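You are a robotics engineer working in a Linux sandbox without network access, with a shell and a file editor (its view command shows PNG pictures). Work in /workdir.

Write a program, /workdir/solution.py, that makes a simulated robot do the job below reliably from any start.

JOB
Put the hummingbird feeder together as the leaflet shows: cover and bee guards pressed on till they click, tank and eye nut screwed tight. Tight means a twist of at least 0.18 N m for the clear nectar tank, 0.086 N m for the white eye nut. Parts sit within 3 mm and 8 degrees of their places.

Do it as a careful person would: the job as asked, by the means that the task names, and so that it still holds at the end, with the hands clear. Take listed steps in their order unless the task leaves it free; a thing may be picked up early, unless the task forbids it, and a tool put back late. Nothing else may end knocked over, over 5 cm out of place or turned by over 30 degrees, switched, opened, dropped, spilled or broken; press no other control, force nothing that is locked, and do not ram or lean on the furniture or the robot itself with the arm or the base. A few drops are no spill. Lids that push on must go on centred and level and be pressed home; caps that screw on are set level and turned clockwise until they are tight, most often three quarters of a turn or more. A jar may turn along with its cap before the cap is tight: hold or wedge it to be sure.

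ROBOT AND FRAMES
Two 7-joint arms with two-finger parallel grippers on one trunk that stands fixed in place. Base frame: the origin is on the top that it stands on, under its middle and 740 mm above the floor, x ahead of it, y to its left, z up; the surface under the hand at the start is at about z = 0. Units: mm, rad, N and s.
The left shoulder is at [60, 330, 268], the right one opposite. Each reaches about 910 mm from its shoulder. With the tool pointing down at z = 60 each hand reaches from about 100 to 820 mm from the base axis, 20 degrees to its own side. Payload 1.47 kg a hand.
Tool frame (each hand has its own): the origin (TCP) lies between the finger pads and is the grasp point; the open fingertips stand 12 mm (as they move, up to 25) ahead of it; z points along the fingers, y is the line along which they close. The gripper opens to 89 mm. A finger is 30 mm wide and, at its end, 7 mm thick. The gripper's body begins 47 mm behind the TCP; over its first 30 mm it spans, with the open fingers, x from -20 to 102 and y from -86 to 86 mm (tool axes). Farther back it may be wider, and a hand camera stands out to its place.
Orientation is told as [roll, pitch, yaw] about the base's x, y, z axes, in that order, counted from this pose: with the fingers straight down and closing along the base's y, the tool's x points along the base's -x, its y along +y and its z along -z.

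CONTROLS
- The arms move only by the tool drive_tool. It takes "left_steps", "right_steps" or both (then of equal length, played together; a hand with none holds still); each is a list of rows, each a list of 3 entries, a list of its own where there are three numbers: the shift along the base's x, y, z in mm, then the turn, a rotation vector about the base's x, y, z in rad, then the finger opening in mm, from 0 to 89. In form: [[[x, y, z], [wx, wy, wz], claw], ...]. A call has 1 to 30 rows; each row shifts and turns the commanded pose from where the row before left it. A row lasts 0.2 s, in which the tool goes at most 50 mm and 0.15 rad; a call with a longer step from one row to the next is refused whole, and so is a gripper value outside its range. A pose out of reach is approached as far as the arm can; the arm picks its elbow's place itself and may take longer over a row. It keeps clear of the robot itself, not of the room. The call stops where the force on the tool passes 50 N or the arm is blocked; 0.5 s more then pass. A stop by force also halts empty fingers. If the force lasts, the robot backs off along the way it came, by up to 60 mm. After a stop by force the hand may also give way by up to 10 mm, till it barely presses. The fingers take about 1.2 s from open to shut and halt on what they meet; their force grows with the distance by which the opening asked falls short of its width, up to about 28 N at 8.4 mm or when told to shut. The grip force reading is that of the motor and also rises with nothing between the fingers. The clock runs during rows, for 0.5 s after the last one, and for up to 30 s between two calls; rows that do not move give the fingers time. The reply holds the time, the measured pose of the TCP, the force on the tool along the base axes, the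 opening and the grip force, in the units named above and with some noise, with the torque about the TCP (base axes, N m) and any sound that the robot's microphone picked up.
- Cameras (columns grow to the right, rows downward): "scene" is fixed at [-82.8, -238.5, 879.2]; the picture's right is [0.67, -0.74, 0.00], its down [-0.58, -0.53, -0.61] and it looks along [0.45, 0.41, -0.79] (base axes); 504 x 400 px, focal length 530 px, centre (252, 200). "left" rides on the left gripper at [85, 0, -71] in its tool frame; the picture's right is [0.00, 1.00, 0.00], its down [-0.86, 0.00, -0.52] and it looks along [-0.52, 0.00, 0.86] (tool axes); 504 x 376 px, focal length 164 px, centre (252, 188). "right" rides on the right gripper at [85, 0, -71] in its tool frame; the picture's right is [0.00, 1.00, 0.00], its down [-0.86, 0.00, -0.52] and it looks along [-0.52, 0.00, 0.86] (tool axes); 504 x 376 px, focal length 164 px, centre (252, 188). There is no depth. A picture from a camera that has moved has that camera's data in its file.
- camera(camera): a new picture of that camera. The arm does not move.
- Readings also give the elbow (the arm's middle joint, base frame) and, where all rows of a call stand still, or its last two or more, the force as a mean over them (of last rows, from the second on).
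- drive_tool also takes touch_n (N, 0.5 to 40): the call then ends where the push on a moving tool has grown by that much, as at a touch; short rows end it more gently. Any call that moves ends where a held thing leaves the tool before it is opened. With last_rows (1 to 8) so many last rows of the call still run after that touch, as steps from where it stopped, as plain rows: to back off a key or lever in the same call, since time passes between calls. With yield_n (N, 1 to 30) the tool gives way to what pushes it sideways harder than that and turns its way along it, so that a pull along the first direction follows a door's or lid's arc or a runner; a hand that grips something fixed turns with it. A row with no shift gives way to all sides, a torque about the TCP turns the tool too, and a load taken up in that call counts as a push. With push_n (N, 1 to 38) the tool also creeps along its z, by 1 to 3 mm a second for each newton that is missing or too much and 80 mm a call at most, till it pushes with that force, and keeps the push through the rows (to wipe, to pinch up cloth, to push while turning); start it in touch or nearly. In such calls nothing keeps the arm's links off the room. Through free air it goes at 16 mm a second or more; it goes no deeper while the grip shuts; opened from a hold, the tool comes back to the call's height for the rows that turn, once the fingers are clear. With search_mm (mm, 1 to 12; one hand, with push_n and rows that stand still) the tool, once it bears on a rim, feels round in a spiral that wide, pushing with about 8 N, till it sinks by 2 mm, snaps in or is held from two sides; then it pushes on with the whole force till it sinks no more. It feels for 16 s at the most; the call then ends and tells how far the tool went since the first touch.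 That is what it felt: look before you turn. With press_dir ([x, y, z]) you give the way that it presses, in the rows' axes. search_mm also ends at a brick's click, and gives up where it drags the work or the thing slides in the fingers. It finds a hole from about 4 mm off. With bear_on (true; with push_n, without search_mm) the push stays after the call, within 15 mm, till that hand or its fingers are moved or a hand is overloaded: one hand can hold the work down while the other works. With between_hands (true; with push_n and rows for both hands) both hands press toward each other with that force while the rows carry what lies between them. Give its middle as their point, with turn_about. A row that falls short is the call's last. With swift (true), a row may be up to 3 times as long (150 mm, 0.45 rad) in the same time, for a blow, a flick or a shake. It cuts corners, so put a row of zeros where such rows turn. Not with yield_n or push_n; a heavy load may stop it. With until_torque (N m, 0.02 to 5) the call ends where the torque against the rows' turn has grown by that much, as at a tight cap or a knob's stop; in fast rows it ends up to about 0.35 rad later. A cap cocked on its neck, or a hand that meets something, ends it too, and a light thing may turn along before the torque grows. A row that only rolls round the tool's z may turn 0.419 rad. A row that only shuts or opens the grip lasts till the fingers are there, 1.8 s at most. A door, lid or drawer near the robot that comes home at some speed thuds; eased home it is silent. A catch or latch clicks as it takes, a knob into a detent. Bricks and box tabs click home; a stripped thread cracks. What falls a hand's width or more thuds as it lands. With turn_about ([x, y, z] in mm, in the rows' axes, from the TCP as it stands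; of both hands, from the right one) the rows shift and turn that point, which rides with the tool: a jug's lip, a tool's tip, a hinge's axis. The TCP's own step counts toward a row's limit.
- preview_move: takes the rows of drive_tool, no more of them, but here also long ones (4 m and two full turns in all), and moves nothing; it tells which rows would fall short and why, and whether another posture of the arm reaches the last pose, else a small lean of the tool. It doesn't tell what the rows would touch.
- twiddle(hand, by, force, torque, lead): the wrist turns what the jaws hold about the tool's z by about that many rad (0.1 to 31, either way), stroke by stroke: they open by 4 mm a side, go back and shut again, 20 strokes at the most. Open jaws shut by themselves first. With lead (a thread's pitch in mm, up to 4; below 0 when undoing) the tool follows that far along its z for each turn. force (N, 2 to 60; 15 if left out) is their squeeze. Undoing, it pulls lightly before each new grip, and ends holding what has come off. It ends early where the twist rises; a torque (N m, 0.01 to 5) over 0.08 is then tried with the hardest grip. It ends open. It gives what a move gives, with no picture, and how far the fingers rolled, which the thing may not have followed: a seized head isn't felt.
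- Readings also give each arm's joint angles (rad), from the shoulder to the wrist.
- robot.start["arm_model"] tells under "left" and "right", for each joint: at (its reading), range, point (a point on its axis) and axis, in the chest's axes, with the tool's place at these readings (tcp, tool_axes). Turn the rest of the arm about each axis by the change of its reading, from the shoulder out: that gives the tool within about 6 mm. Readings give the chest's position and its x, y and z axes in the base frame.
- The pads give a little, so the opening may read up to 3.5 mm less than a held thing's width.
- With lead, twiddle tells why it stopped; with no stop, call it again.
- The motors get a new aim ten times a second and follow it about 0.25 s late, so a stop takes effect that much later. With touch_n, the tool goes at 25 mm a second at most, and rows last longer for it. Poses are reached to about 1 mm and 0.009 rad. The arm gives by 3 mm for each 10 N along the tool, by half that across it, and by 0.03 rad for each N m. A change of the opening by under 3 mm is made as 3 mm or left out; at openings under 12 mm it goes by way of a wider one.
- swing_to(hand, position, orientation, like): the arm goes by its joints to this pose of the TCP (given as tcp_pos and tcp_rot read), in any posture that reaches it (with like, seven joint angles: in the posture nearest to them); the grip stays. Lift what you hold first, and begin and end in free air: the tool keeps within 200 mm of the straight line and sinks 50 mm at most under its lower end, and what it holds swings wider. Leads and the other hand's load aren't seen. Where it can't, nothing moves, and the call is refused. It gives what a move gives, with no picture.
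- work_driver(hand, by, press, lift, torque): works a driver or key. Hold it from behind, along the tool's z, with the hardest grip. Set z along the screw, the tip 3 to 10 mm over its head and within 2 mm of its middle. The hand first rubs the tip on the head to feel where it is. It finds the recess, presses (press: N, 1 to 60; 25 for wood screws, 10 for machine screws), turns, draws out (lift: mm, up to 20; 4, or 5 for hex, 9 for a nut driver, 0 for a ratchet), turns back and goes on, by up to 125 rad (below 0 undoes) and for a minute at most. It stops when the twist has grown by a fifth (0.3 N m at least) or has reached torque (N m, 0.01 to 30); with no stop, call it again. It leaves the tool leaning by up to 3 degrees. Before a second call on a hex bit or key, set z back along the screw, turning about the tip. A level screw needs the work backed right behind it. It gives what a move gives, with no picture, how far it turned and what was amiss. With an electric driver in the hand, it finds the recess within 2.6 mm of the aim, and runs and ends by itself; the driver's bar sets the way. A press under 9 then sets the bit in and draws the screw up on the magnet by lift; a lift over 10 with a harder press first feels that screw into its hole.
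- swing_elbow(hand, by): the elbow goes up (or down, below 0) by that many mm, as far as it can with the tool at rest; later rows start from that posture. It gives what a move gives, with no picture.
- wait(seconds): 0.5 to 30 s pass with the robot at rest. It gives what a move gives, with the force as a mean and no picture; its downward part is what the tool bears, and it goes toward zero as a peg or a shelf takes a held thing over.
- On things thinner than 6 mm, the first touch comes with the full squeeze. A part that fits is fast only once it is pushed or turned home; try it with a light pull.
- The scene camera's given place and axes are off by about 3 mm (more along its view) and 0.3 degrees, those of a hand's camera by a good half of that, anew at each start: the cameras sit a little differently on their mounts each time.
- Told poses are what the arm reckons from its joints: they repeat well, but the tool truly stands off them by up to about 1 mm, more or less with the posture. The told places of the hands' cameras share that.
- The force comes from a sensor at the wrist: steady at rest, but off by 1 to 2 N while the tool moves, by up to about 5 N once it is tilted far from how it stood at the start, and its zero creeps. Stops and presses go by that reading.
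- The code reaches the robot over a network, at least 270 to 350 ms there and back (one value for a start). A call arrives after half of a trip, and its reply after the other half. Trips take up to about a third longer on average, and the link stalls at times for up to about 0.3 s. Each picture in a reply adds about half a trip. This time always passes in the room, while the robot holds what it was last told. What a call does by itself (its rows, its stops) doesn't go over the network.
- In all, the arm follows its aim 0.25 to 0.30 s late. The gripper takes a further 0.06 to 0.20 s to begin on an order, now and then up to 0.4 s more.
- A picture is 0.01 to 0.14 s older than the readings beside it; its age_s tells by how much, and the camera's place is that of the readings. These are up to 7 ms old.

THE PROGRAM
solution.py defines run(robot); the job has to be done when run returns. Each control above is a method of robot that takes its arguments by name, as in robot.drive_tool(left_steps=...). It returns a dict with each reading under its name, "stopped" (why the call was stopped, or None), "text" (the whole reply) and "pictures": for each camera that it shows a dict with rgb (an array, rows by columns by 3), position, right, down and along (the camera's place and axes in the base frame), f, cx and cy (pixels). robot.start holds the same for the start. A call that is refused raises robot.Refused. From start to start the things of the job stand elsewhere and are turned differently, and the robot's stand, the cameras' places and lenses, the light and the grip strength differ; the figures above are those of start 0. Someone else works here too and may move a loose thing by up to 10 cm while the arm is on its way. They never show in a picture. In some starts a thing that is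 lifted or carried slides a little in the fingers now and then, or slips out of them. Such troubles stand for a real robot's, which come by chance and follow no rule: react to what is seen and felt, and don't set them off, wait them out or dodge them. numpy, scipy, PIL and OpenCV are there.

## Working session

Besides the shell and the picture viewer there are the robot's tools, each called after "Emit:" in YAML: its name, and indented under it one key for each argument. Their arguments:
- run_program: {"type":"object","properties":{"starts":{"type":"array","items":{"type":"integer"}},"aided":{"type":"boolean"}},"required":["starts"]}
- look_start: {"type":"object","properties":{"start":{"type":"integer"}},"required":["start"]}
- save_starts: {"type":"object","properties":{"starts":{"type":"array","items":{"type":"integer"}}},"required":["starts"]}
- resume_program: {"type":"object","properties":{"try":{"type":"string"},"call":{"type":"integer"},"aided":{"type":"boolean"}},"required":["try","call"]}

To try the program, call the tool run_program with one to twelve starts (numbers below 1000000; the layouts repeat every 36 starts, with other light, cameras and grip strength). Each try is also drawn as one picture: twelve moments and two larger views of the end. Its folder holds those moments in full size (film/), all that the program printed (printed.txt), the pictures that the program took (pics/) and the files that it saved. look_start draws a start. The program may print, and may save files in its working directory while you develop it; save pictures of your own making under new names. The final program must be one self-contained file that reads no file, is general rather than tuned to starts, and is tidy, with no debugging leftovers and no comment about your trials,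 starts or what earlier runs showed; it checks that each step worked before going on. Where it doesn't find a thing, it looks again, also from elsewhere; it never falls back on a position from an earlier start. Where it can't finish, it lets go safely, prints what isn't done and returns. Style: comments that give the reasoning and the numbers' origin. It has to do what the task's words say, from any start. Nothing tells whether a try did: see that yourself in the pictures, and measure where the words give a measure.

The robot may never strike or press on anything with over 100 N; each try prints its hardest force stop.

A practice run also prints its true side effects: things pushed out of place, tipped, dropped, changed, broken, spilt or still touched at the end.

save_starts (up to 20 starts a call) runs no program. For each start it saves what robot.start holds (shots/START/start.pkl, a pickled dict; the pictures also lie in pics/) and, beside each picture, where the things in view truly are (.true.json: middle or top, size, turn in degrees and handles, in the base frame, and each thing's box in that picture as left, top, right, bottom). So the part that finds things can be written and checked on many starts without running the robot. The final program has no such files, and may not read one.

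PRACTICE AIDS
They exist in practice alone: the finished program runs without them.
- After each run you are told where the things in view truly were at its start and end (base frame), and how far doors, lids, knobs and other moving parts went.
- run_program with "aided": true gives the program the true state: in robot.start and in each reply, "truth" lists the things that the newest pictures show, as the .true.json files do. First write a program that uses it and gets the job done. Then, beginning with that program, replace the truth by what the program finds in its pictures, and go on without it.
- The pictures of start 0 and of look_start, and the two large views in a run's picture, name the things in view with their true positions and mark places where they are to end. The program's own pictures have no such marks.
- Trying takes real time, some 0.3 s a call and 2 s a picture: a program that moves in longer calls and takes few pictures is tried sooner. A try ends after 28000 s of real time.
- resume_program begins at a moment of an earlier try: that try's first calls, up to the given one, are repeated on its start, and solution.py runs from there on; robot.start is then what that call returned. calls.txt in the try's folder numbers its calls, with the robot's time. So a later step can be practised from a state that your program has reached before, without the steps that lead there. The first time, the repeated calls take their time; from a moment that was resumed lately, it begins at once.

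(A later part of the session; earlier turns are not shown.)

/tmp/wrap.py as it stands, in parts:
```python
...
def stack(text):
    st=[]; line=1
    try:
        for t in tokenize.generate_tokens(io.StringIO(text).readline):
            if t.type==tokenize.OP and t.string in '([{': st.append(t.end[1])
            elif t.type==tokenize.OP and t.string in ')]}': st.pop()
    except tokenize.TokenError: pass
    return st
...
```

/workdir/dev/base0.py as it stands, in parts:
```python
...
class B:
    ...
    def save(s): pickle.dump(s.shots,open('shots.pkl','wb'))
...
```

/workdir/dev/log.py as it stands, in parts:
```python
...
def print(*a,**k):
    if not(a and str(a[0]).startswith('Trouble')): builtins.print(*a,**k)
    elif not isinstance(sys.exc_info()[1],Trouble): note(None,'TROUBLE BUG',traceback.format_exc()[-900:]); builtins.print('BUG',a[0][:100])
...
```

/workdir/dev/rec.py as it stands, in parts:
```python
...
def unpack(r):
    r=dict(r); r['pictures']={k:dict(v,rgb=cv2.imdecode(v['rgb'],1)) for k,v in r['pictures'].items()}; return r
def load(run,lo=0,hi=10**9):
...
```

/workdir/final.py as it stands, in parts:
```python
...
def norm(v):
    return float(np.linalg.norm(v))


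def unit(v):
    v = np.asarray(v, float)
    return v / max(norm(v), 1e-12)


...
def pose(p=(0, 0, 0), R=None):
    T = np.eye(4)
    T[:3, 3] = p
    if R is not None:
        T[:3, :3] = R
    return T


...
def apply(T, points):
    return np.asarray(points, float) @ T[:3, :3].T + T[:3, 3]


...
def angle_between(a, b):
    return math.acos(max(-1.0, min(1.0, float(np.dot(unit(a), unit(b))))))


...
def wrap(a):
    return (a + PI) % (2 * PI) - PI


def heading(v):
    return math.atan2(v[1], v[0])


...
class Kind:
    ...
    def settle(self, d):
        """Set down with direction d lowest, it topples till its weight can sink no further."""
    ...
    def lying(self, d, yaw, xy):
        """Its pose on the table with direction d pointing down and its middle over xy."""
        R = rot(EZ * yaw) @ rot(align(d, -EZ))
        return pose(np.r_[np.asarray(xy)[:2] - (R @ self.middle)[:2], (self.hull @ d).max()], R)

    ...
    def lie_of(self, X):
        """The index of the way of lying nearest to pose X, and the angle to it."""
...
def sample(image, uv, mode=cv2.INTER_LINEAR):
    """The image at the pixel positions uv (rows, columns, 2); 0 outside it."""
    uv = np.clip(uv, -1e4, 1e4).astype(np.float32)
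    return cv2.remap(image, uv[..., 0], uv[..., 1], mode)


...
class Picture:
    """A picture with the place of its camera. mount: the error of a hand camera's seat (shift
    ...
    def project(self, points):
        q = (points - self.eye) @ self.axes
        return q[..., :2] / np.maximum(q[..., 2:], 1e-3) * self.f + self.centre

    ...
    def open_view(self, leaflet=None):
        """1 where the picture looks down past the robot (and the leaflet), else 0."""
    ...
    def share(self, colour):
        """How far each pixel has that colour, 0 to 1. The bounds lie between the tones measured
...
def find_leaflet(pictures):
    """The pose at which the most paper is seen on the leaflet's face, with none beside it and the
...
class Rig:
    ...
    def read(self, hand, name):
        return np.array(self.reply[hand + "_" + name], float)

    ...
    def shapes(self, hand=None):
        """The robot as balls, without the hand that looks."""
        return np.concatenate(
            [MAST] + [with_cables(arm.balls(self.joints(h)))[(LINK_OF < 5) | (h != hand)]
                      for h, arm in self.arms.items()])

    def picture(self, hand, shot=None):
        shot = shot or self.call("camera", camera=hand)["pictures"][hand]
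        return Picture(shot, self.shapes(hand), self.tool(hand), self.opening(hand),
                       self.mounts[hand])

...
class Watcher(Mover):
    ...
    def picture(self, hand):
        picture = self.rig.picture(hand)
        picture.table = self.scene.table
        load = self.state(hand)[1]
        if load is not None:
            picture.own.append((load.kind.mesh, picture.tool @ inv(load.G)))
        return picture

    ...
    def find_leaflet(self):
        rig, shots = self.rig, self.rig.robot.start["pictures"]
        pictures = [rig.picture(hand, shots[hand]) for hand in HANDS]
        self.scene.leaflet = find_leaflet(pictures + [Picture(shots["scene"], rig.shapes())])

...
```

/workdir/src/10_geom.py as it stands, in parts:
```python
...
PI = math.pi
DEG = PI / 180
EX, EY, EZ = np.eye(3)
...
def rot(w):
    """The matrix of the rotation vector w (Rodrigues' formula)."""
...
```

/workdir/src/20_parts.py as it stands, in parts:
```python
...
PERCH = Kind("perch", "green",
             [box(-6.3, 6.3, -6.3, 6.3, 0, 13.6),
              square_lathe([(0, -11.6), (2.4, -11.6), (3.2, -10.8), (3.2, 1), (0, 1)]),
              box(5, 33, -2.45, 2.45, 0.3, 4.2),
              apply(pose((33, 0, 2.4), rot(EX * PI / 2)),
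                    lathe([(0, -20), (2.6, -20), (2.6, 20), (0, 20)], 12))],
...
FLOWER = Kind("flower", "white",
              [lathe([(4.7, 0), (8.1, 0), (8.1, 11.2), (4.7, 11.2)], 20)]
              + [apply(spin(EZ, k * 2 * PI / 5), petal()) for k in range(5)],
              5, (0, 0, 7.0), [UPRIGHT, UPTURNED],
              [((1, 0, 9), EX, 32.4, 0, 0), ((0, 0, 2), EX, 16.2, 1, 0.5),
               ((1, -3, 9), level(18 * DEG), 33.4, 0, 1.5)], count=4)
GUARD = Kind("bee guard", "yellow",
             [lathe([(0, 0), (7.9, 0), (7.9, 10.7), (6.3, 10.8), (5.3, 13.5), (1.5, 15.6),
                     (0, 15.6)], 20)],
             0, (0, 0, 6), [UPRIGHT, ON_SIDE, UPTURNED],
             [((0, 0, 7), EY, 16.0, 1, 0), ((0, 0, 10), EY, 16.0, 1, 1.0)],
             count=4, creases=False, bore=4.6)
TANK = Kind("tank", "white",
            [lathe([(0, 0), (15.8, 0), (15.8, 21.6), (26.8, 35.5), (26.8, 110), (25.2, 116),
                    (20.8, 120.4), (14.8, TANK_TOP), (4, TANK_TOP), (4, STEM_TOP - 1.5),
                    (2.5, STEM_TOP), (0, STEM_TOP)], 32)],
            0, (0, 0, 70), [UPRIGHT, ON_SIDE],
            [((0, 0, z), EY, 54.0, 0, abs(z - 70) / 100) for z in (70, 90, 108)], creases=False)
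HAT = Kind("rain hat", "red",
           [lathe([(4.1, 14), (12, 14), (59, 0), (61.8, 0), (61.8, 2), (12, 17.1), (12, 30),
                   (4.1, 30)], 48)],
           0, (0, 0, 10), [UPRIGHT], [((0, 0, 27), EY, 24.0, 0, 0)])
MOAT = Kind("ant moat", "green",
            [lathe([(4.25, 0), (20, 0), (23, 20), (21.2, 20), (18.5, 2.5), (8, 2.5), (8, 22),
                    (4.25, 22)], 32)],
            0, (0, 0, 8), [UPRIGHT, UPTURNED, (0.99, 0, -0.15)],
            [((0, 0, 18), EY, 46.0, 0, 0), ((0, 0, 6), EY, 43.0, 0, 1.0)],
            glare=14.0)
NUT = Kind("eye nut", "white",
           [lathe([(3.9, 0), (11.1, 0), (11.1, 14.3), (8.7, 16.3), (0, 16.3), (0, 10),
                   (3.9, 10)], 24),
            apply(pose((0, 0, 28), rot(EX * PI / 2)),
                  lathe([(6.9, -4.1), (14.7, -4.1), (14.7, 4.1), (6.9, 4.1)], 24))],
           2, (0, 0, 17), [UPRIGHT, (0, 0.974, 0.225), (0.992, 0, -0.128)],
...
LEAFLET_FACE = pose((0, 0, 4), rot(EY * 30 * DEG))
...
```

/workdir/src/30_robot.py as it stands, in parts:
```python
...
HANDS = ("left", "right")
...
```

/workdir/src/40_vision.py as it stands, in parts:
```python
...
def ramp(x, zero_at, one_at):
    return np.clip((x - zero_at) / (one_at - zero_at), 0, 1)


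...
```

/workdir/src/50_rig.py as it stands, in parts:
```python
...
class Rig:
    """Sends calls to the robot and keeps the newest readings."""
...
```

View /workdir/v/b.png

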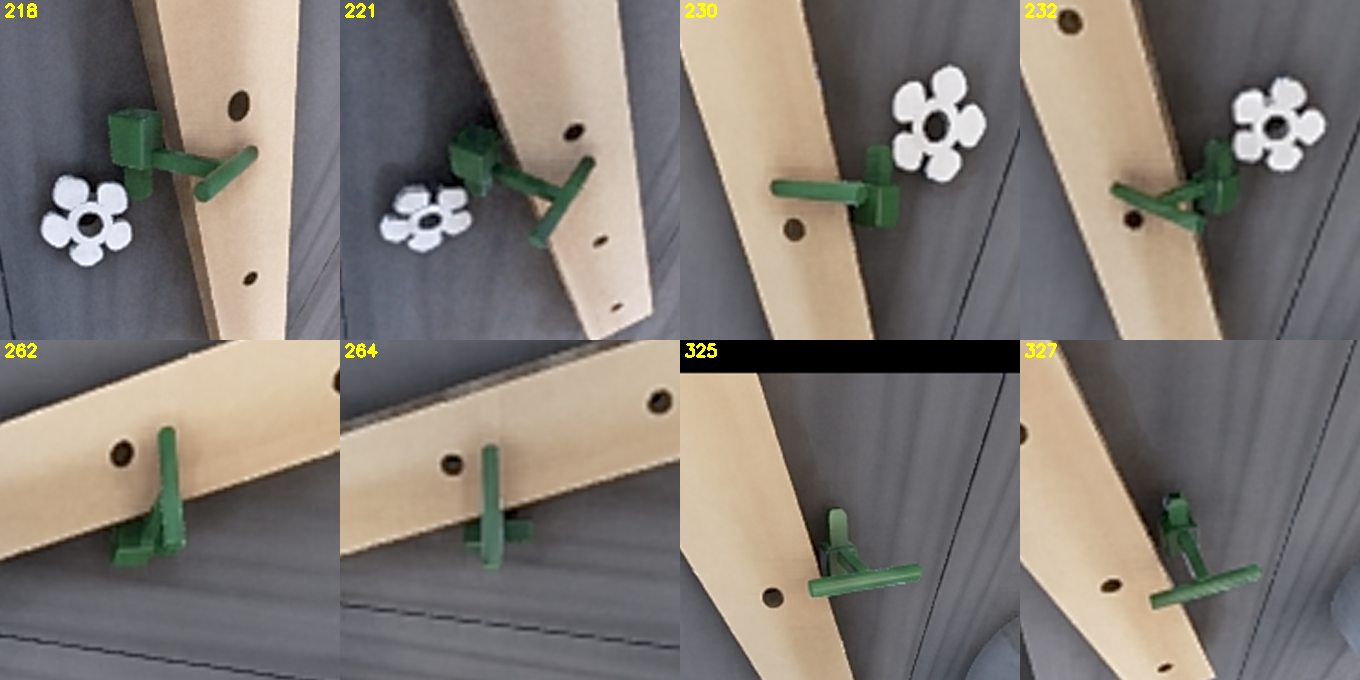

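View /workdir/v/a.png

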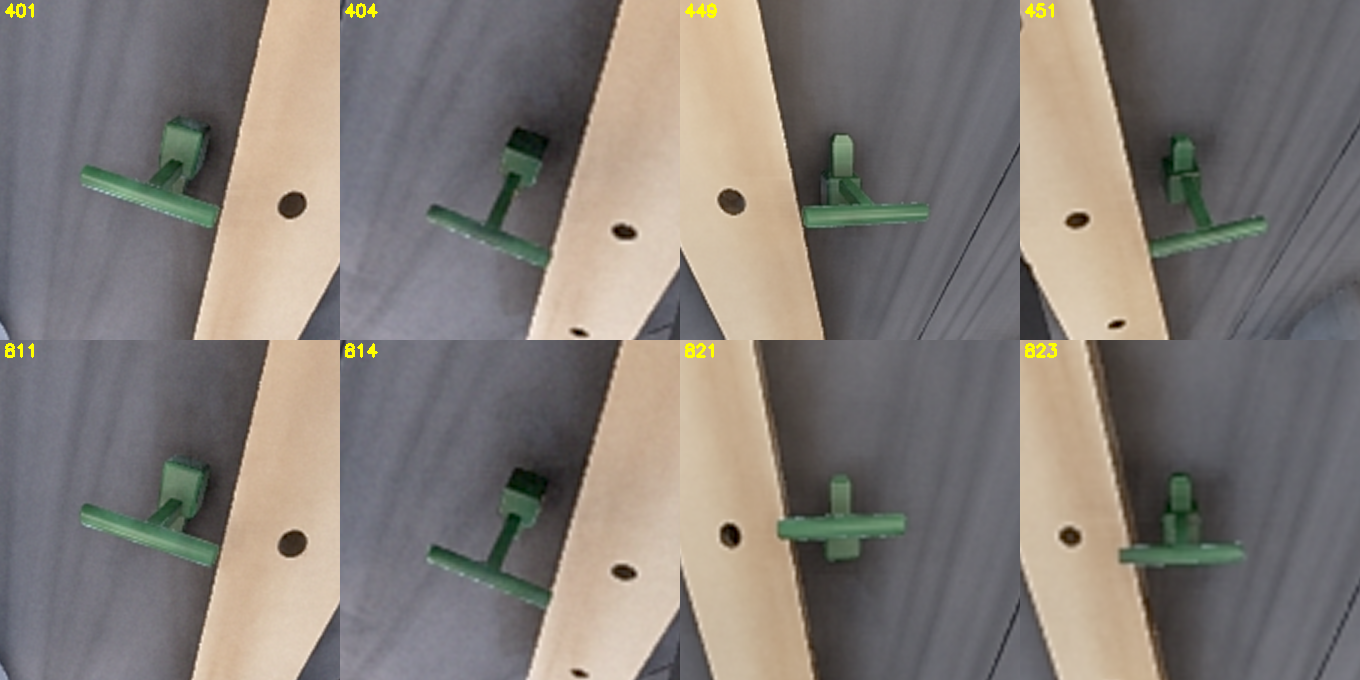

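```bash
cd /workdir && cat > dev/stable.py <<'EOF'
exec(open('/workdir/dev/rec.py').read())
rng=np.random.default_rng(0)
for kind in (PERCH,FLOWER,GUARD,MOAT,NUT,HAT,TANK):
    groups=[]
    for _ in range(600):
        d=kind.settle(unit(rng.normal(size=3)))
        if kind.fold==0 or kind.fold==5: d=np.array([norm(d[:2]),0,d[2]])
        for g in groups:
            if angle_between(g[0],d)<8*DEG: g[1]+=1; break
        else: groups.append([d,1])
    print(kind.name)
    for d,n in sorted(groups,key=lambda g:-g[1]):
        l,off=kind.lie_of(kind.lying(d,0,(0,0)))
        print('   ',d,f'{n/6:.1f}%',l,f'{off/DEG:.0f}', 'h %.1f'%((kind.hull-kind.weight_at)@d).max())
EOF
python3 dev/stable.py
```

```text
perch
    [ 0.3  -0.    0.95] 31.0% 1 0 h 8.5
    [-0.35  0.94  0.  ] 19.8% 2 0 h 11.1
    [-0.35 -0.94 -0.  ] 16.8% 3 0 h 11.1
    [ 0.34 -0.   -0.94] 15.8% 0 1 h 12.6
    [-1.  0. -0.] 8.8% 2 70 h 14.7
    [-0.32  0.89 -0.31] 4.5% 4 2 h 11.6
    [-0.33 -0.9  -0.27] 2.7% 5 4 h 11.6
    [-0.18 -0.83  0.52] 0.5% 3 33 h 12.9
flower
    [ 0.  0. -1.] 58.0% 0 0 h 7.0
    [0. 0. 1.] 42.0% 1 0 h 4.2
bee guard
    [1. 0. 0.] 56.2% 1 0 h 8.0
    [ 0.  0. -1.] 18.3% 0 0 h 6.0
    [0.73 0.   0.68] 15.7% 1 43 h 9.0
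    [0.49 0.   0.87] 9.5% 2 29 h 9.1
    [0. 0. 1.] 0.3% 2 0 h 9.6
ant moat
    [ 0.99  0.   -0.15] 44.2% 2 0 h 21.0
    [ 0.  0. -1.] 28.0% 0 0 h 8.0
    [0. 0. 1.] 27.8% 1 0 h 14.0
eye nut
    [ 0.06 -0.97  0.24] 32.0% 1 4 h 10.2
    [-0.1   0.97  0.23] 22.3% 1 6 h 10.2
    [0.1  0.97 0.23] 13.2% 1 6 h 10.2
    [-0.99 -0.   -0.13] 9.3% 2 0 h 13.3
    [ 0.99 -0.   -0.13] 8.8% 2 0 h 13.2
    [-0.1  -0.97  0.23] 7.5% 1 6 h 10.2
    [ 0.  0. -1.] 6.5% 0 0 h 17.0
    [ 0.91  0.38 -0.15] 0.2% 2 23 h 13.5
    [ 0.96 -0.25 -0.15] 0.2% 2 15 h 13.6
rain hat
    [0. 0. 1.] 59.2% 0 180 h 20.0
    [ 0.  0. -1.] 40.8% 0 0 h 10.0
tank
    [ 1.  0. -0.] 98.8% 1 0 h 26.9
    [ 0.  0. -1.] 1.2% 0 0 h 70.0
```

Emit:
save_starts:
  starts: [1020,1021,1022,1023,1024,1025,1026,1027,1028,1029,1030,1031,1032,1033,1034,1035,1036,1037,1038,1039]

```text
shots/1020: start.pkl, pics/000_scene.true.json, pics/000_right.true.json, pics/000_left.true.json
shots/1021: start.pkl, pics/000_scene.true.json, pics/000_right.true.json, pics/000_left.true.json
shots/1022: start.pkl, pics/000_scene.true.json, pics/000_right.true.json, pics/000_left.true.json
shots/1023: start.pkl, pics/000_scene.true.json, pics/000_right.true.json, pics/000_left.true.json
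shots/1024: start.pkl, pics/000_scene.true.json, pics/000_right.true.json, pics/000_left.true.json
shots/1025: start.pkl, pics/000_scene.true.json, pics/000_right.true.json, pics/000_left.true.json
shots/1026: start.pkl, pics/000_scene.true.json, pics/000_right.true.json, pics/000_left.true.json
shots/1027: start.pkl, pics/000_scene.true.json, pics/000_right.true.json, pics/000_left.true.json
shots/1028: start.pkl, pics/000_scene.true.json, pics/000_right.true.json, pics/000_left.true.json
shots/1029: start.pkl, pics/000_scene.true.json, pics/000_right.true.json, pics/000_left.true.json
shots/1030: start.pkl, pics/000_scene.true.json, pics/000_right.true.json, pics/000_left.true.json
shots/1031: start.pkl, pics/000_scene.true.json, pics/000_right.true.json, pics/000_left.true.json
shots/1032: start.pkl, pics/000_scene.true.json, pics/000_right.true.json, pics/000_left.true.json
shots/1033: start.pkl, pics/000_scene.true.json, pics/000_right.true.json, pics/000_left.true.json
shots/1034: start.pkl, pics/000_scene.true.json, pics/000_right.true.json, pics/000_left.true.json
shots/1035: start.pkl, pics/000_scene.true.json, pics/000_right.true.json, pics/000_left.true.json
shots/1036: start.pkl, pics/000_scene.true.json, pics/000_right.true.json, pics/000_left.true.json
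shots/1037: start.pkl, pics/000_scene.true.json, pics/000_right.true.json, pics/000_left.true.json
shots/1038: start.pkl, pics/000_scene.true.json, pics/000_right.true.json, pics/000_left.true.json
shots/1039: start.pkl, pics/000_scene.true.json, pics/000_right.true.json, pics/000_left.true.json
```

Emit:
save_starts:
  starts: [1040,1041,1042,1043,1044,1045,1046,1047,1048,1049,1050,1051,1052,1053,1054,1055,1056,1057,1058,1059]

```text
shots/1040: start.pkl, pics/000_scene.true.json, pics/000_right.true.json, pics/000_left.true.json
shots/1041: start.pkl, pics/000_scene.true.json, pics/000_right.true.json, pics/000_left.true.json
shots/1042: start.pkl, pics/000_scene.true.json, pics/000_right.true.json, pics/000_left.true.json
shots/1043: start.pkl, pics/000_scene.true.json, pics/000_right.true.json, pics/000_left.true.json
shots/1044: start.pkl, pics/000_scene.true.json, pics/000_right.true.json, pics/000_left.true.json
shots/1045: start.pkl, pics/000_scene.true.json, pics/000_right.true.json, pics/000_left.true.json
shots/1046: start.pkl, pics/000_scene.true.json, pics/000_right.true.json, pics/000_left.true.json
shots/1047: start.pkl, pics/000_scene.true.json, pics/000_right.true.json, pics/000_left.true.json
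shots/1048: start.pkl, pics/000_scene.true.json, pics/000_right.true.json, pics/000_left.true.json
shots/1049: start.pkl, pics/000_scene.true.json, pics/000_right.true.json, pics/000_left.true.json
shots/1050: start.pkl, pics/000_scene.true.json, pics/000_right.true.json, pics/000_left.true.json
shots/1051: start.pkl, pics/000_scene.true.json, pics/000_right.true.json, pics/000_left.true.json
shots/1052: start.pkl, pics/000_scene.true.json, pics/000_right.true.json, pics/000_left.true.json
shots/1053: start.pkl, pics/000_scene.true.json, pics/000_right.true.json, pics/000_left.true.json
shots/1054: start.pkl, pics/000_scene.true.json, pics/000_right.true.json, pics/000_left.true.json
shots/1055: start.pkl, pics/000_scene.true.json, pics/000_right.true.json, pics/000_left.true.json
shots/1056: start.pkl, pics/000_scene.true.json, pics/000_right.true.json, pics/000_left.true.json
shots/1057: start.pkl, pics/000_scene.true.json, pics/000_right.true.json, pics/000_left.true.json
shots/1058: start.pkl, pics/000_scene.true.json, pics/000_right.true.json, pics/000_left.true.json
shots/1059: start.pkl, pics/000_scene.true.json, pics/000_right.true.json, pics/000_left.true.json
```

Emit:
save_starts:
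  starts: [1060,1061,1062,1063,1064,1065,1066,1067,1068,1069,1070,1071,1072,1073,1074,1075,1076,1077,1078,1079]

```text
shots/1060: start.pkl, pics/000_scene.true.json, pics/000_right.true.json, pics/000_left.true.json
shots/1061: start.pkl, pics/000_scene.true.json, pics/000_right.true.json, pics/000_left.true.json
shots/1062: start.pkl, pics/000_scene.true.json, pics/000_right.true.json, pics/000_left.true.json
shots/1063: start.pkl, pics/000_scene.true.json, pics/000_right.true.json, pics/000_left.true.json
shots/1064: start.pkl, pics/000_scene.true.json, pics/000_right.true.json, pics/000_left.true.json
shots/1065: start.pkl, pics/000_scene.true.json, pics/000_right.true.json, pics/000_left.true.json
shots/1066: start.pkl, pics/000_scene.true.json, pics/000_right.true.json, pics/000_left.true.json
shots/1067: start.pkl, pics/000_scene.true.json, pics/000_right.true.json, pics/000_left.true.json
shots/1068: start.pkl, pics/000_scene.true.json, pics/000_right.true.json, pics/000_left.true.json
shots/1069: start.pkl, pics/000_scene.true.json, pics/000_right.true.json, pics/000_left.true.json
shots/1070: start.pkl, pics/000_scene.true.json, pics/000_right.true.json, pics/000_left.true.json
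shots/1071: start.pkl, pics/000_scene.true.json, pics/000_right.true.json, pics/000_left.true.json
shots/1072: start.pkl, pics/000_scene.true.json, pics/000_right.true.json, pics/000_left.true.json
shots/1073: start.pkl, pics/000_scene.true.json, pics/000_right.true.json, pics/000_left.true.json
shots/1074: start.pkl, pics/000_scene.true.json, pics/000_right.true.json, pics/000_left.true.json
shots/1075: start.pkl, pics/000_scene.true.json, pics/000_right.true.json, pics/000_left.true.json
shots/1076: start.pkl, pics/000_scene.true.json, pics/000_right.true.json, pics/000_left.true.json
shots/1077: start.pkl, pics/000_scene.true.json, pics/000_right.true.json, pics/000_left.true.json
shots/1078: start.pkl, pics/000_scene.true.json, pics/000_right.true.json, pics/000_left.true.json
shots/1079: start.pkl, pics/000_scene.true.json, pics/000_right.true.json, pics/000_left.true.json
```

Emit:
save_starts:
  starts: [1080,1081,1082,1083,1084,1085,1086,1087,1088,1089,1090,1091,1092,1093,1094,1095,1096,1097,1098,1099]

```text
shots/1080: start.pkl, pics/000_scene.true.json, pics/000_right.true.json, pics/000_left.true.json
shots/1081: start.pkl, pics/000_scene.true.json, pics/000_right.true.json, pics/000_left.true.json
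shots/1082: start.pkl, pics/000_scene.true.json, pics/000_right.true.json, pics/000_left.true.json
shots/1083: start.pkl, pics/000_scene.true.json, pics/000_right.true.json, pics/000_left.true.json
shots/1084: start.pkl, pics/000_scene.true.json, pics/000_right.true.json, pics/000_left.true.json
shots/1085: start.pkl, pics/000_scene.true.json, pics/000_right.true.json, pics/000_left.true.json
shots/1086: start.pkl, pics/000_scene.true.json, pics/000_right.true.json, pics/000_left.true.json
shots/1087: start.pkl, pics/000_scene.true.json, pics/000_right.true.json, pics/000_left.true.json
shots/1088: start.pkl, pics/000_scene.true.json, pics/000_right.true.json, pics/000_left.true.json
shots/1089: start.pkl, pics/000_scene.true.json, pics/000_right.true.json, pics/000_left.true.json
shots/1090: start.pkl, pics/000_scene.true.json, pics/000_right.true.json, pics/000_left.true.json
shots/1091: start.pkl, pics/000_scene.true.json, pics/000_right.true.json, pics/000_left.true.json
shots/1092: start.pkl, pics/000_scene.true.json, pics/000_right.true.json, pics/000_left.true.json
shots/1093: start.pkl, pics/000_scene.true.json, pics/000_right.true.json, pics/000_left.true.json
shots/1094: start.pkl, pics/000_scene.true.json, pics/000_right.true.json, pics/000_left.true.json
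shots/1095: start.pkl, pics/000_scene.true.json, pics/000_right.true.json, pics/000_left.true.json
shots/1096: start.pkl, pics/000_scene.true.json, pics/000_right.true.json, pics/000_left.true.json
shots/1097: start.pkl, pics/000_scene.true.json, pics/000_right.true.json, pics/000_left.true.json
shots/1098: start.pkl, pics/000_scene.true.json, pics/000_right.true.json, pics/000_left.true.json
shots/1099: start.pkl, pics/000_scene.true.json, pics/000_right.true.json, pics/000_left.true.json
```

Emit:
save_starts:
  starts: [1100,1101,1102,1103,1104,1105,1106,1107,1108,1109,1110,1111,1112,1113,1114,1115,1116,1117,1118,1119]

```text
shots/1100: start.pkl, pics/000_scene.true.json, pics/000_right.true.json, pics/000_left.true.json
shots/1101: start.pkl, pics/000_scene.true.json, pics/000_right.true.json, pics/000_left.true.json
shots/1102: start.pkl, pics/000_scene.true.json, pics/000_right.true.json, pics/000_left.true.json
shots/1103: start.pkl, pics/000_scene.true.json, pics/000_right.true.json, pics/000_left.true.json
shots/1104: start.pkl, pics/000_scene.true.json, pics/000_right.true.json, pics/000_left.true.json
shots/1105: start.pkl, pics/000_scene.true.json, pics/000_right.true.json, pics/000_left.true.json
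shots/1106: start.pkl, pics/000_scene.true.json, pics/000_right.true.json, pics/000_left.true.json
shots/1107: start.pkl, pics/000_scene.true.json, pics/000_right.true.json, pics/000_left.true.json
shots/1108: start.pkl, pics/000_scene.true.json, pics/000_right.true.json, pics/000_left.true.json
shots/1109: start.pkl, pics/000_scene.true.json, pics/000_right.true.json, pics/000_left.true.json
shots/1110: start.pkl, pics/000_scene.true.json, pics/000_right.true.json, pics/000_left.true.json
shots/1111: start.pkl, pics/000_scene.true.json, pics/000_right.true.json, pics/000_left.true.json
shots/1112: start.pkl, pics/000_scene.true.json, pics/000_right.true.json, pics/000_left.true.json
shots/1113: start.pkl, pics/000_scene.true.json, pics/000_right.true.json, pics/000_left.true.json
shots/1114: start.pkl, pics/000_scene.true.json, pics/000_right.true.json, pics/000_left.true.json
shots/1115: start.pkl, pics/000_scene.true.json, pics/000_right.true.json, pics/000_left.true.json
shots/1116: start.pkl, pics/000_scene.true.json, pics/000_right.true.json, pics/000_left.true.json
shots/1117: start.pkl, pics/000_scene.true.json, pics/000_right.true.json, pics/000_left.true.json
shots/1118: start.pkl, pics/000_scene.true.json, pics/000_right.true.json, pics/000_left.true.json
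shots/1119: start.pkl, pics/000_scene.true.json, pics/000_right.true.json, pics/000_left.true.json
```

Emit:
save_starts:
  starts: [1120,1121,1122,1123,1124,1125,1126,1127,1128,1129,1130,1131,1132,1133,1134,1135,1136,1137,1138,1139]

```text
shots/1120: start.pkl, pics/000_scene.true.json, pics/000_right.true.json, pics/000_left.true.json
shots/1121: start.pkl, pics/000_scene.true.json, pics/000_right.true.json, pics/000_left.true.json
shots/1122: start.pkl, pics/000_scene.true.json, pics/000_right.true.json, pics/000_left.true.json
shots/1123: start.pkl, pics/000_scene.true.json, pics/000_right.true.json, pics/000_left.true.json
shots/1124: start.pkl, pics/000_scene.true.json, pics/000_right.true.json, pics/000_left.true.json
shots/1125: start.pkl, pics/000_scene.true.json, pics/000_right.true.json, pics/000_left.true.json
shots/1126: start.pkl, pics/000_scene.true.json, pics/000_right.true.json, pics/000_left.true.json
shots/1127: start.pkl, pics/000_scene.true.json, pics/000_right.true.json, pics/000_left.true.json
shots/1128: start.pkl, pics/000_scene.true.json, pics/000_right.true.json, pics/000_left.true.json
shots/1129: start.pkl, pics/000_scene.true.json, pics/000_right.true.json, pics/000_left.true.json
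shots/1130: start.pkl, pics/000_scene.true.json, pics/000_right.true.json, pics/000_left.true.json
shots/1131: start.pkl, pics/000_scene.true.json, pics/000_right.true.json, pics/000_left.true.json
shots/1132: start.pkl, pics/000_scene.true.json, pics/000_right.true.json, pics/000_left.true.json
shots/1133: start.pkl, pics/000_scene.true.json, pics/000_right.true.json, pics/000_left.true.json
shots/1134: start.pkl, pics/000_scene.true.json, pics/000_right.true.json, pics/000_left.true.json
shots/1135: start.pkl, pics/000_scene.true.json, pics/000_right.true.json, pics/000_left.true.json
shots/1136: start.pkl, pics/000_scene.true.json, pics/000_right.true.json, pics/000_left.true.json
shots/1137: start.pkl, pics/000_scene.true.json, pics/000_right.true.json, pics/000_left.true.json
shots/1138: start.pkl, pics/000_scene.true.json, pics/000_right.true.json, pics/000_left.true.json
shots/1139: start.pkl, pics/000_scene.true.json, pics/000_right.true.json, pics/000_left.true.json
```

Emit:
save_starts:
  starts: [1140,1141,1142,1143,1144,1145,1146,1147,1148,1149,1150,1151,1152,1153,1154,1155,1156,1157,1158,1159]

```text
shots/1140: start.pkl, pics/000_scene.true.json, pics/000_right.true.json, pics/000_left.true.json
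shots/1141: start.pkl, pics/000_scene.true.json, pics/000_right.true.json, pics/000_left.true.json
shots/1142: start.pkl, pics/000_scene.true.json, pics/000_right.true.json, pics/000_left.true.json
shots/1143: start.pkl, pics/000_scene.true.json, pics/000_right.true.json, pics/000_left.true.json
shots/1144: start.pkl, pics/000_scene.true.json, pics/000_right.true.json, pics/000_left.true.json
shots/1145: start.pkl, pics/000_scene.true.json, pics/000_right.true.json, pics/000_left.true.json
shots/1146: start.pkl, pics/000_scene.true.json, pics/000_right.true.json, pics/000_left.true.json
shots/1147: start.pkl, pics/000_scene.true.json, pics/000_right.true.json, pics/000_left.true.json
shots/1148: start.pkl, pics/000_scene.true.json, pics/000_right.true.json, pics/000_left.true.json
shots/1149: start.pkl, pics/000_scene.true.json, pics/000_right.true.json, pics/000_left.true.json
shots/1150: start.pkl, pics/000_scene.true.json, pics/000_right.true.json, pics/000_left.true.json
shots/1151: start.pkl, pics/000_scene.true.json, pics/000_right.true.json, pics/000_left.true.json
shots/1152: start.pkl, pics/000_scene.true.json, pics/000_right.true.json, pics/000_left.true.json
shots/1153: start.pkl, pics/000_scene.true.json, pics/000_right.true.json, pics/000_left.true.json
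shots/1154: start.pkl, pics/000_scene.true.json, pics/000_right.true.json, pics/000_left.true.json
shots/1155: start.pkl, pics/000_scene.true.json, pics/000_right.true.json, pics/000_left.true.json
shots/1156: start.pkl, pics/000_scene.true.json, pics/000_right.true.json, pics/000_left.true.json
shots/1157: start.pkl, pics/000_scene.true.json, pics/000_right.true.json, pics/000_left.true.json
shots/1158: start.pkl, pics/000_scene.true.json, pics/000_right.true.json, pics/000_left.true.json
shots/1159: start.pkl, pics/000_scene.true.json, pics/000_right.true.json, pics/000_left.true.json
```

Emit:
save_starts:
  starts: [1160,1161,1162,1163,1164,1165,1166,1167,1168,1169,1170,1171,1172,1173,1174,1175,1176,1177,1178,1179]

```text
shots/1160: start.pkl, pics/000_scene.true.json, pics/000_right.true.json, pics/000_left.true.json
shots/1161: start.pkl, pics/000_scene.true.json, pics/000_right.true.json, pics/000_left.true.json
shots/1162: start.pkl, pics/000_scene.true.json, pics/000_right.true.json, pics/000_left.true.json
shots/1163: start.pkl, pics/000_scene.true.json, pics/000_right.true.json, pics/000_left.true.json
shots/1164: start.pkl, pics/000_scene.true.json, pics/000_right.true.json, pics/000_left.true.json
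shots/1165: start.pkl, pics/000_scene.true.json, pics/000_right.true.json, pics/000_left.true.json
shots/1166: start.pkl, pics/000_scene.true.json, pics/000_right.true.json, pics/000_left.true.json
shots/1167: start.pkl, pics/000_scene.true.json, pics/000_right.true.json, pics/000_left.true.json
shots/1168: start.pkl, pics/000_scene.true.json, pics/000_right.true.json, pics/000_left.true.json
shots/1169: start.pkl, pics/000_scene.true.json, pics/000_right.true.json, pics/000_left.true.json
shots/1170: start.pkl, pics/000_scene.true.json, pics/000_right.true.json, pics/000_left.true.json
shots/1171: start.pkl, pics/000_scene.true.json, pics/000_right.true.json, pics/000_left.true.json
shots/1172: start.pkl, pics/000_scene.true.json, pics/000_right.true.json, pics/000_left.true.json
shots/1173: start.pkl, pics/000_scene.true.json, pics/000_right.true.json, pics/000_left.true.json
shots/1174: start.pkl, pics/000_scene.true.json, pics/000_right.true.json, pics/000_left.true.json
shots/1175: start.pkl, pics/000_scene.true.json, pics/000_right.true.json, pics/000_left.true.json
shots/1176: start.pkl, pics/000_scene.true.json, pics/000_right.true.json, pics/000_left.true.json
shots/1177: start.pkl, pics/000_scene.true.json, pics/000_right.true.json, pics/000_left.true.json
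shots/1178: start.pkl, pics/000_scene.true.json, pics/000_right.true.json, pics/000_left.true.json
shots/1179: start.pkl, pics/000_scene.true.json, pics/000_right.true.json, pics/000_left.true.json
```

```bash
cd /workdir && nproc && cat > dev/lf2.py <<'EOF'
exec(open('/workdir/dev/rec.py').read())
from multiprocessing import Pool
def start_of(s):
    if os.path.exists(f'/workdir/shots/{s}/start.pkl'): return pickle.load(open(f'/workdir/shots/{s}/start.pkl','rb'))
    return unpack(pickle.load(open(sorted(glob.glob(f'/workdir/runs/*_start{s}/record.pkl'))[-1],'rb')))
STARTS=sorted({int(os.path.basename(d)) for d in glob.glob('/workdir/shots/*')}|{int(d.split('start')[1].split('/')[0]) for d in glob.glob('/workdir/runs/04*_start*/record.pkl')})
def pics_of(s):
    st=start_of(s); rig=Rig(types.SimpleNamespace(start=st)); shots=st['pictures']
    return [rig.picture(h,shots[h]) for h in HANDS]+[Picture(shots['scene'],rig.shapes())]
def one(s):
    return s,find_leaflet(pics_of(s))
if __name__=='__main__':
    t=time.time()
    with Pool(os.cpu_count()) as p: R=dict(p.map(one,STARTS))
    true={}
    for l in range(36):
        xs={s:(np.r_[X[:2,3],heading(X[:3,0])/DEG] if X is not None else np.full(3,9999.)) for s,X in R.items() if s%36==l}
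        m=np.median(list(xs.values()),0); true[l]=m
        print(l,m.round(0),len(xs),[(s,(x-m).round(0).tolist()) for s,x in xs.items() if norm((x-m)*(1,1,3))>10])
    if not os.path.exists('dev/leaflets.pkl'): pickle.dump(true,open('dev/leaflets.pkl','wb'))
    print(time.time()-t)
EOF
python3 dev/lf2.py
```

```text
2
multiprocessing.pool.RemoteTraceback: 
"""
Traceback (most recent call last):
  File "/workdir/dev/lf2.py", line 11, in one
    return s,find_leaflet(pics_of(s))
                          ~~~~~~~^^^
  File "/workdir/dev/lf2.py", line 9, in pics_of
    return [rig.picture(h,shots[h]) for h in HANDS]+[Picture(shots['scene'],rig.shapes())]
                          ~~~~~^^^
KeyError: 'right'
"""

The above exception was the direct cause of the following exception:

Traceback (most recent call last):
  File "/workdir/dev/lf2.py", line 14, in <module>
    with Pool(os.cpu_count()) as p: R=dict(p.map(one,STARTS))
                                           ~~~~~^^^^^^^^^^^^
KeyError: 'right'
```

```bash
cd /workdir && sed -i "s#sorted(glob.glob(f'/workdir/runs/\*_start{s}/record.pkl'))\[-1\]#sorted(glob.glob(f'/workdir/runs/04*_start{s}/record.pkl'))[0]#" dev/lf2.py && python3 dev/lf2.py
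```

```text
0 [580. 224.  -2.] 7 []
1 [ 586. -127.   -1.] 7 []
2 [579. 202.   1.] 7 []
3 [ 583. -115.    0.] 7 []
4 [575.  90.  -0.] 7 []
5 [566. 227.   0.] 7 []
6 [ 575. -233.    3.] 7 [(1122, [-634.0, 120.0, -172.0])]
7 [580. -57.   1.] 7 []
8 [467. -14.   2.] 7 []
9 [577.  59.  -1.] 7 []
10 [ 541. -228.  -90.] 7 []
11 [552. -44.  -0.] 7 []
12 [ 550. -378.   -0.] 7 []
13 [ 568. -127.   -2.] 7 []
14 [ 657. -128.   49.] 7 []
15 [560. 106.  -1.] 7 []
16 [ 588. -313.   -0.] 6 []
17 [ 584. -302.   -1.] 7 []
18 [571.  90.  -0.] 7 []
19 [548.  62.  -3.] 6 []
20 [582.  87.  -2.] 6 []
21 [553.  53.   4.] 6 []
22 [537. -92.  -2.] 6 []
23 [581. -19.  -1.] 7 []
24 [571. -27.  -5.] 7 []
25 [570. -58.   0.] 7 []
26 [573. -50.   3.] 7 []
27 [581.  79.  -3.] 7 [(63, [-320.0, -406.0, 182.0])]
28 [573. 182.   0.] 6 []
29 [575. -25.   1.] 6 []
30 [577. 228.  -3.] 6 []
31 [ 573. -250.   -0.] 6 []
32 [558.  46.  -2.] 6 []
33 [ 581. -118.    2.] 6 []
34 [553. -44.   2.] 7 [(1006, [-283.0, -355.0, -182.0])]
35 [576. 142.  -2.] 6 []
100.53305387496948
```

```bash
cd /workdir && cat > dev/lf3.py <<'EOF'
__name__='x'
exec(open('/workdir/dev/lf2.py').read())
import json
TRUE=pickle.load(open('/workdir/dev/leaflets.pkl','rb'))
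def leaf(s): x,y,a=TRUE[s%36]; return pose((x,y,0),rot(EZ*a*DEG))
def tones(s):
    out=[]
    y,t=(a.ravel() for a in np.meshgrid(np.linspace(-195,195,40),np.linspace(12,286,30)))
    face=apply(leaf(s)@LEAFLET_FACE,np.c_[0*y,y,t])
    for k,p in enumerate(pics_of(s)):
        uv=p.project(face); ok=sample(p.open_view(),uv[None])[0]>0.9
        if ok.sum()>100:
            a,b,l=(sample(x,uv[None])[0][ok] for x in p.tones())
            top=l>np.percentile(l,50)
            out.append((s,k,ok.sum(),np.median(a[top]),np.median(b[top]),np.median(l[top]),np.median(l),sample(p.share('paper'),uv[None])[0][ok].mean()))
    return out
if sys.argv[1:]==['tones']:
    T=np.array([r for s in STARTS for r in tones(s)])
    for k in (0,1,2):
        t=T[T[:,1]==k]; print(k,len(t))
        for name,v in (('a',t[:,3]),('b',t[:,4]),('a+b',t[:,3]+t[:,4]),('light',t[:,5]),('light med',t[:,6]),('paper',t[:,7])):
            print('  ',name,np.percentile(v,[0,1,5,25,50,75,95,99,100]))
    print(T[np.argsort(T[:,7])[:25]])
EOF
python3 dev/lf3.py tones
```

```text
0 240
   a [-0.02  0.03  0.04  0.07  0.08  0.1   0.11  0.13  0.14]
   b [0.07 0.09 0.11 0.13 0.14 0.16 0.19 0.21 0.22]
   a+b [0.06 0.11 0.15 0.2  0.23 0.25 0.29 0.33 0.35]
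   light [0.1  0.12 0.2  0.28 0.36 0.45 0.56 0.61 0.62]
   light med [-0.02  0.07  0.13  0.22  0.31  0.39  0.49  0.55  0.58]
   paper [0.18 0.31 0.62 0.82 0.85 0.87 0.9  0.91 0.92]
1 234
   a [0.02 0.03 0.04 0.06 0.08 0.1  0.11 0.12 0.13]
   b [0.04 0.06 0.09 0.11 0.12 0.13 0.16 0.18 0.2 ]
   a+b [0.08 0.11 0.14 0.18 0.2  0.22 0.26 0.29 0.32]
   light [0.1  0.18 0.25 0.34 0.41 0.47 0.59 0.62 0.63]
   light med [-0.02  0.09  0.18  0.29  0.35  0.43  0.52  0.57  0.59]
   paper [0.16 0.29 0.54 0.8  0.85 0.88 0.9  0.91 0.92]
2 240
   a [0.02 0.03 0.04 0.07 0.09 0.1  0.12 0.14 0.17]
   b [0.08 0.1  0.11 0.13 0.15 0.16 0.19 0.2  0.22]
   a+b [0.11 0.14 0.15 0.21 0.23 0.26 0.3  0.34 0.34]
   light [0.14 0.18 0.23 0.34 0.42 0.49 0.61 0.66 0.7 ]
   light med [0.02 0.08 0.17 0.27 0.34 0.42 0.55 0.59 0.62]
   paper [0.29 0.49 0.61 0.82 0.84 0.86 0.9  0.91 0.91]
[[  63.      1.    664.      0.03    0.06    0.63    0.59    0.16]
 [1006.      1.    660.      0.02    0.07    0.54    0.49    0.16]
 [  63.      0.    710.      0.02    0.07    0.61    0.58    0.18]
 [1006.      0.    678.      0.02    0.08    0.54    0.49    0.2 ]
 [1140.      0.    741.     -0.02    0.08    0.43    0.3     0.24]
 [1122.      1.    719.      0.03    0.08    0.56    0.49    0.24]
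 [1122.      2.    767.      0.03    0.08    0.56    0.5     0.29]
 [1171.      2.    572.      0.02    0.09    0.65    0.56    0.32]
 [1126.      1.    963.      0.08    0.05    0.32    0.27    0.4 ]
 [  46.      0.    780.      0.03    0.1     0.57    0.52    0.43]
 [1101.      1.    740.      0.03    0.09    0.59    0.51    0.44]
 [  46.      1.    962.      0.03    0.09    0.58    0.5     0.45]
 [1007.      1.    622.      0.03    0.1     0.62    0.57    0.45]
 [1029.      1.    614.      0.02    0.11    0.48    0.45    0.46]
 [1007.      2.    895.      0.03    0.11    0.67    0.6     0.49]
 [1041.      2.    983.      0.02    0.12    0.58    0.5     0.49]
 [  51.      0.    721.      0.04    0.11    0.34    0.3     0.5 ]
 [1147.      1.    644.      0.03    0.1     0.61    0.53    0.5 ]
 [1065.      1.    731.      0.04    0.1     0.57    0.51    0.5 ]
 [1122.      0.    711.      0.04    0.1     0.62    0.56    0.51]
 [  50.      2.   1142.      0.03    0.11    0.53    0.48    0.51]
 [1112.      2.    467.      0.04    0.11    0.62    0.58    0.52]
 [  12.      2.   1070.      0.04    0.1     0.47    0.39    0.52]
 [1086.      1.    759.      0.03    0.11    0.58    0.51    0.52]
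 [1112.      0.    666.      0.03    0.11    0.54    0.48    0.53]]
```

```bash
cd /workdir && grep -n "def find_leaflet" -A42 src/40_vision.py | sed -n 1,60p >/dev/null; cat > dev/lf4.py <<'EOF'
argv=__import__('sys').argv; __import__('sys').argv=argv[:1]
exec(open('/workdir/dev/lf3.py').read())
def variants(p):
    a,b,l=p.tones()
    old=ramp(a+b,.1,.18)*ramp(a,.5,.35)*ramp(a,0,.04)*ramp(b,.45,.35)
    n1=ramp(a+b+.3*l,.12,.2)*ramp(a,.5,.35)*ramp(a,-.06,-.02)*ramp(b,.45,.35)
    n2=ramp(a+b+.3*l,.12,.2)*ramp(a,.3,.2)*ramp(a,-.06,-.02)*ramp(b,.33,.25)
    n3=n2*ramp(l,-.3,-.1)
    return old,n1,n2,n3
def margins(s):
    pictures=pics_of(s)
    y, t = (a.ravel() for a in np.meshgrid(np.linspace(-195, 195, 9), np.linspace(12, 286, 7)))
    face = apply(LEAFLET_FACE, np.c_[0 * y, y, t])
    t = np.linspace(20, 280, 5)
    round_it = apply(LEAFLET_FACE, np.r_[np.c_[0 * t, 0 * t - 235, t], np.c_[0 * t, 0 * t + 235, t], np.c_[0 * t, t * 1.4 - 210, 0 * t + 325]])
    before = np.c_[np.full(9, -25.0), np.linspace(-195, 195, 9), np.zeros(9)]
    maps=[]
    for p in pictures:
        seen=p.open_view()[...,None]; paper=np.maximum(np.stack(variants(p),-1),0.4*p.share('red')[...,None])
        maps.append([cv2.blur((m*seen).astype(np.float32),(5,5)) for m in (paper-.4,-paper,np.repeat(1.5*(p.share('table')-.6)[...,None],4,2))])
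    x, y = (a.ravel() for a in np.meshgrid(*[np.arange(-700, 701, 35)] * 2)); places=np.c_[x+400.,y,0*x]
    yaws=np.arange(-PI,PI,12*DEG); tab=[]
    for yaw in yaws:
        total=0
        for picture,three in zip(pictures,maps):
            for points,image in zip((face,round_it,before),three):
                total=total+sample(image,picture.project(places[:,None]+points@rot(EZ*yaw).T)).sum(1)
        tab.append(total)
    tab=np.array(tab); X=TRUE[s%36]
    near=(np.abs(wrap(yaws-X[2]*DEG))<25*DEG)[:,None]&(np.linalg.norm(places[:,:2]-X[:2],axis=1)<90)
    far=(np.abs(wrap(yaws-X[2]*DEG))>50*DEG)[:,None]|(np.linalg.norm(places[:,:2]-X[:2],axis=1)>220)
    return np.r_[s,tab[near].max(0),tab[far].max(0)]
with Pool(2) as p: pass
T=np.array([margins(s) for s in STARTS[int(argv[1])::2]]); np.save(f'/tmp/lf{argv[1]}.npy',T)
EOF
(python3 dev/lf4.py 0 & python3 dev/lf4.py 1; wait); python3 - <<'EOF'
import numpy as np
np.set_printoptions(precision=1,suppress=True,linewidth=170)
T=np.r_[np.load('/tmp/lf0.npy'),np.load('/tmp/lf1.npy')]
for k in range(4):
    m=T[:,1+k]-T[:,5+k]
    print(k,'true',np.percentile(T[:,1+k],[0,1,5,50]),'false',np.percentile(T[:,5+k],[50,95,99,100]),'margin',np.percentile(m,[0,1,5,50]),T[np.argsort(m)[:6],0])
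EOF
```

```text
0 true [ 6.  17.3 34.6 60.5] false [42.3 54.  58.5 64.9] margin [-14.6  -2.1   4.1  18.4] [  63. 1006. 1122.   51. 1126. 1064.]
1 true [36.8 41.8 48.9 61.1] false [42.9 54.4 59.3 63.8] margin [-0.1  1.8  5.6 17.3] [1172. 1064. 1099. 1031.   51. 1035.]
2 true [33.  38.7 44.5 56.6] false [39.4 52.1 55.2 60.7] margin [ 0.9  2.5  4.6 17. ] [1172. 1099. 1031. 1064. 1035. 1139.]
3 true [31.4 36.5 41.6 53.7] false [36.9 49.2 52.4 58.7] margin [ 0.1  2.7  5.1 16.6] [1099. 1172. 1031. 1015. 1139. 1064.]
```

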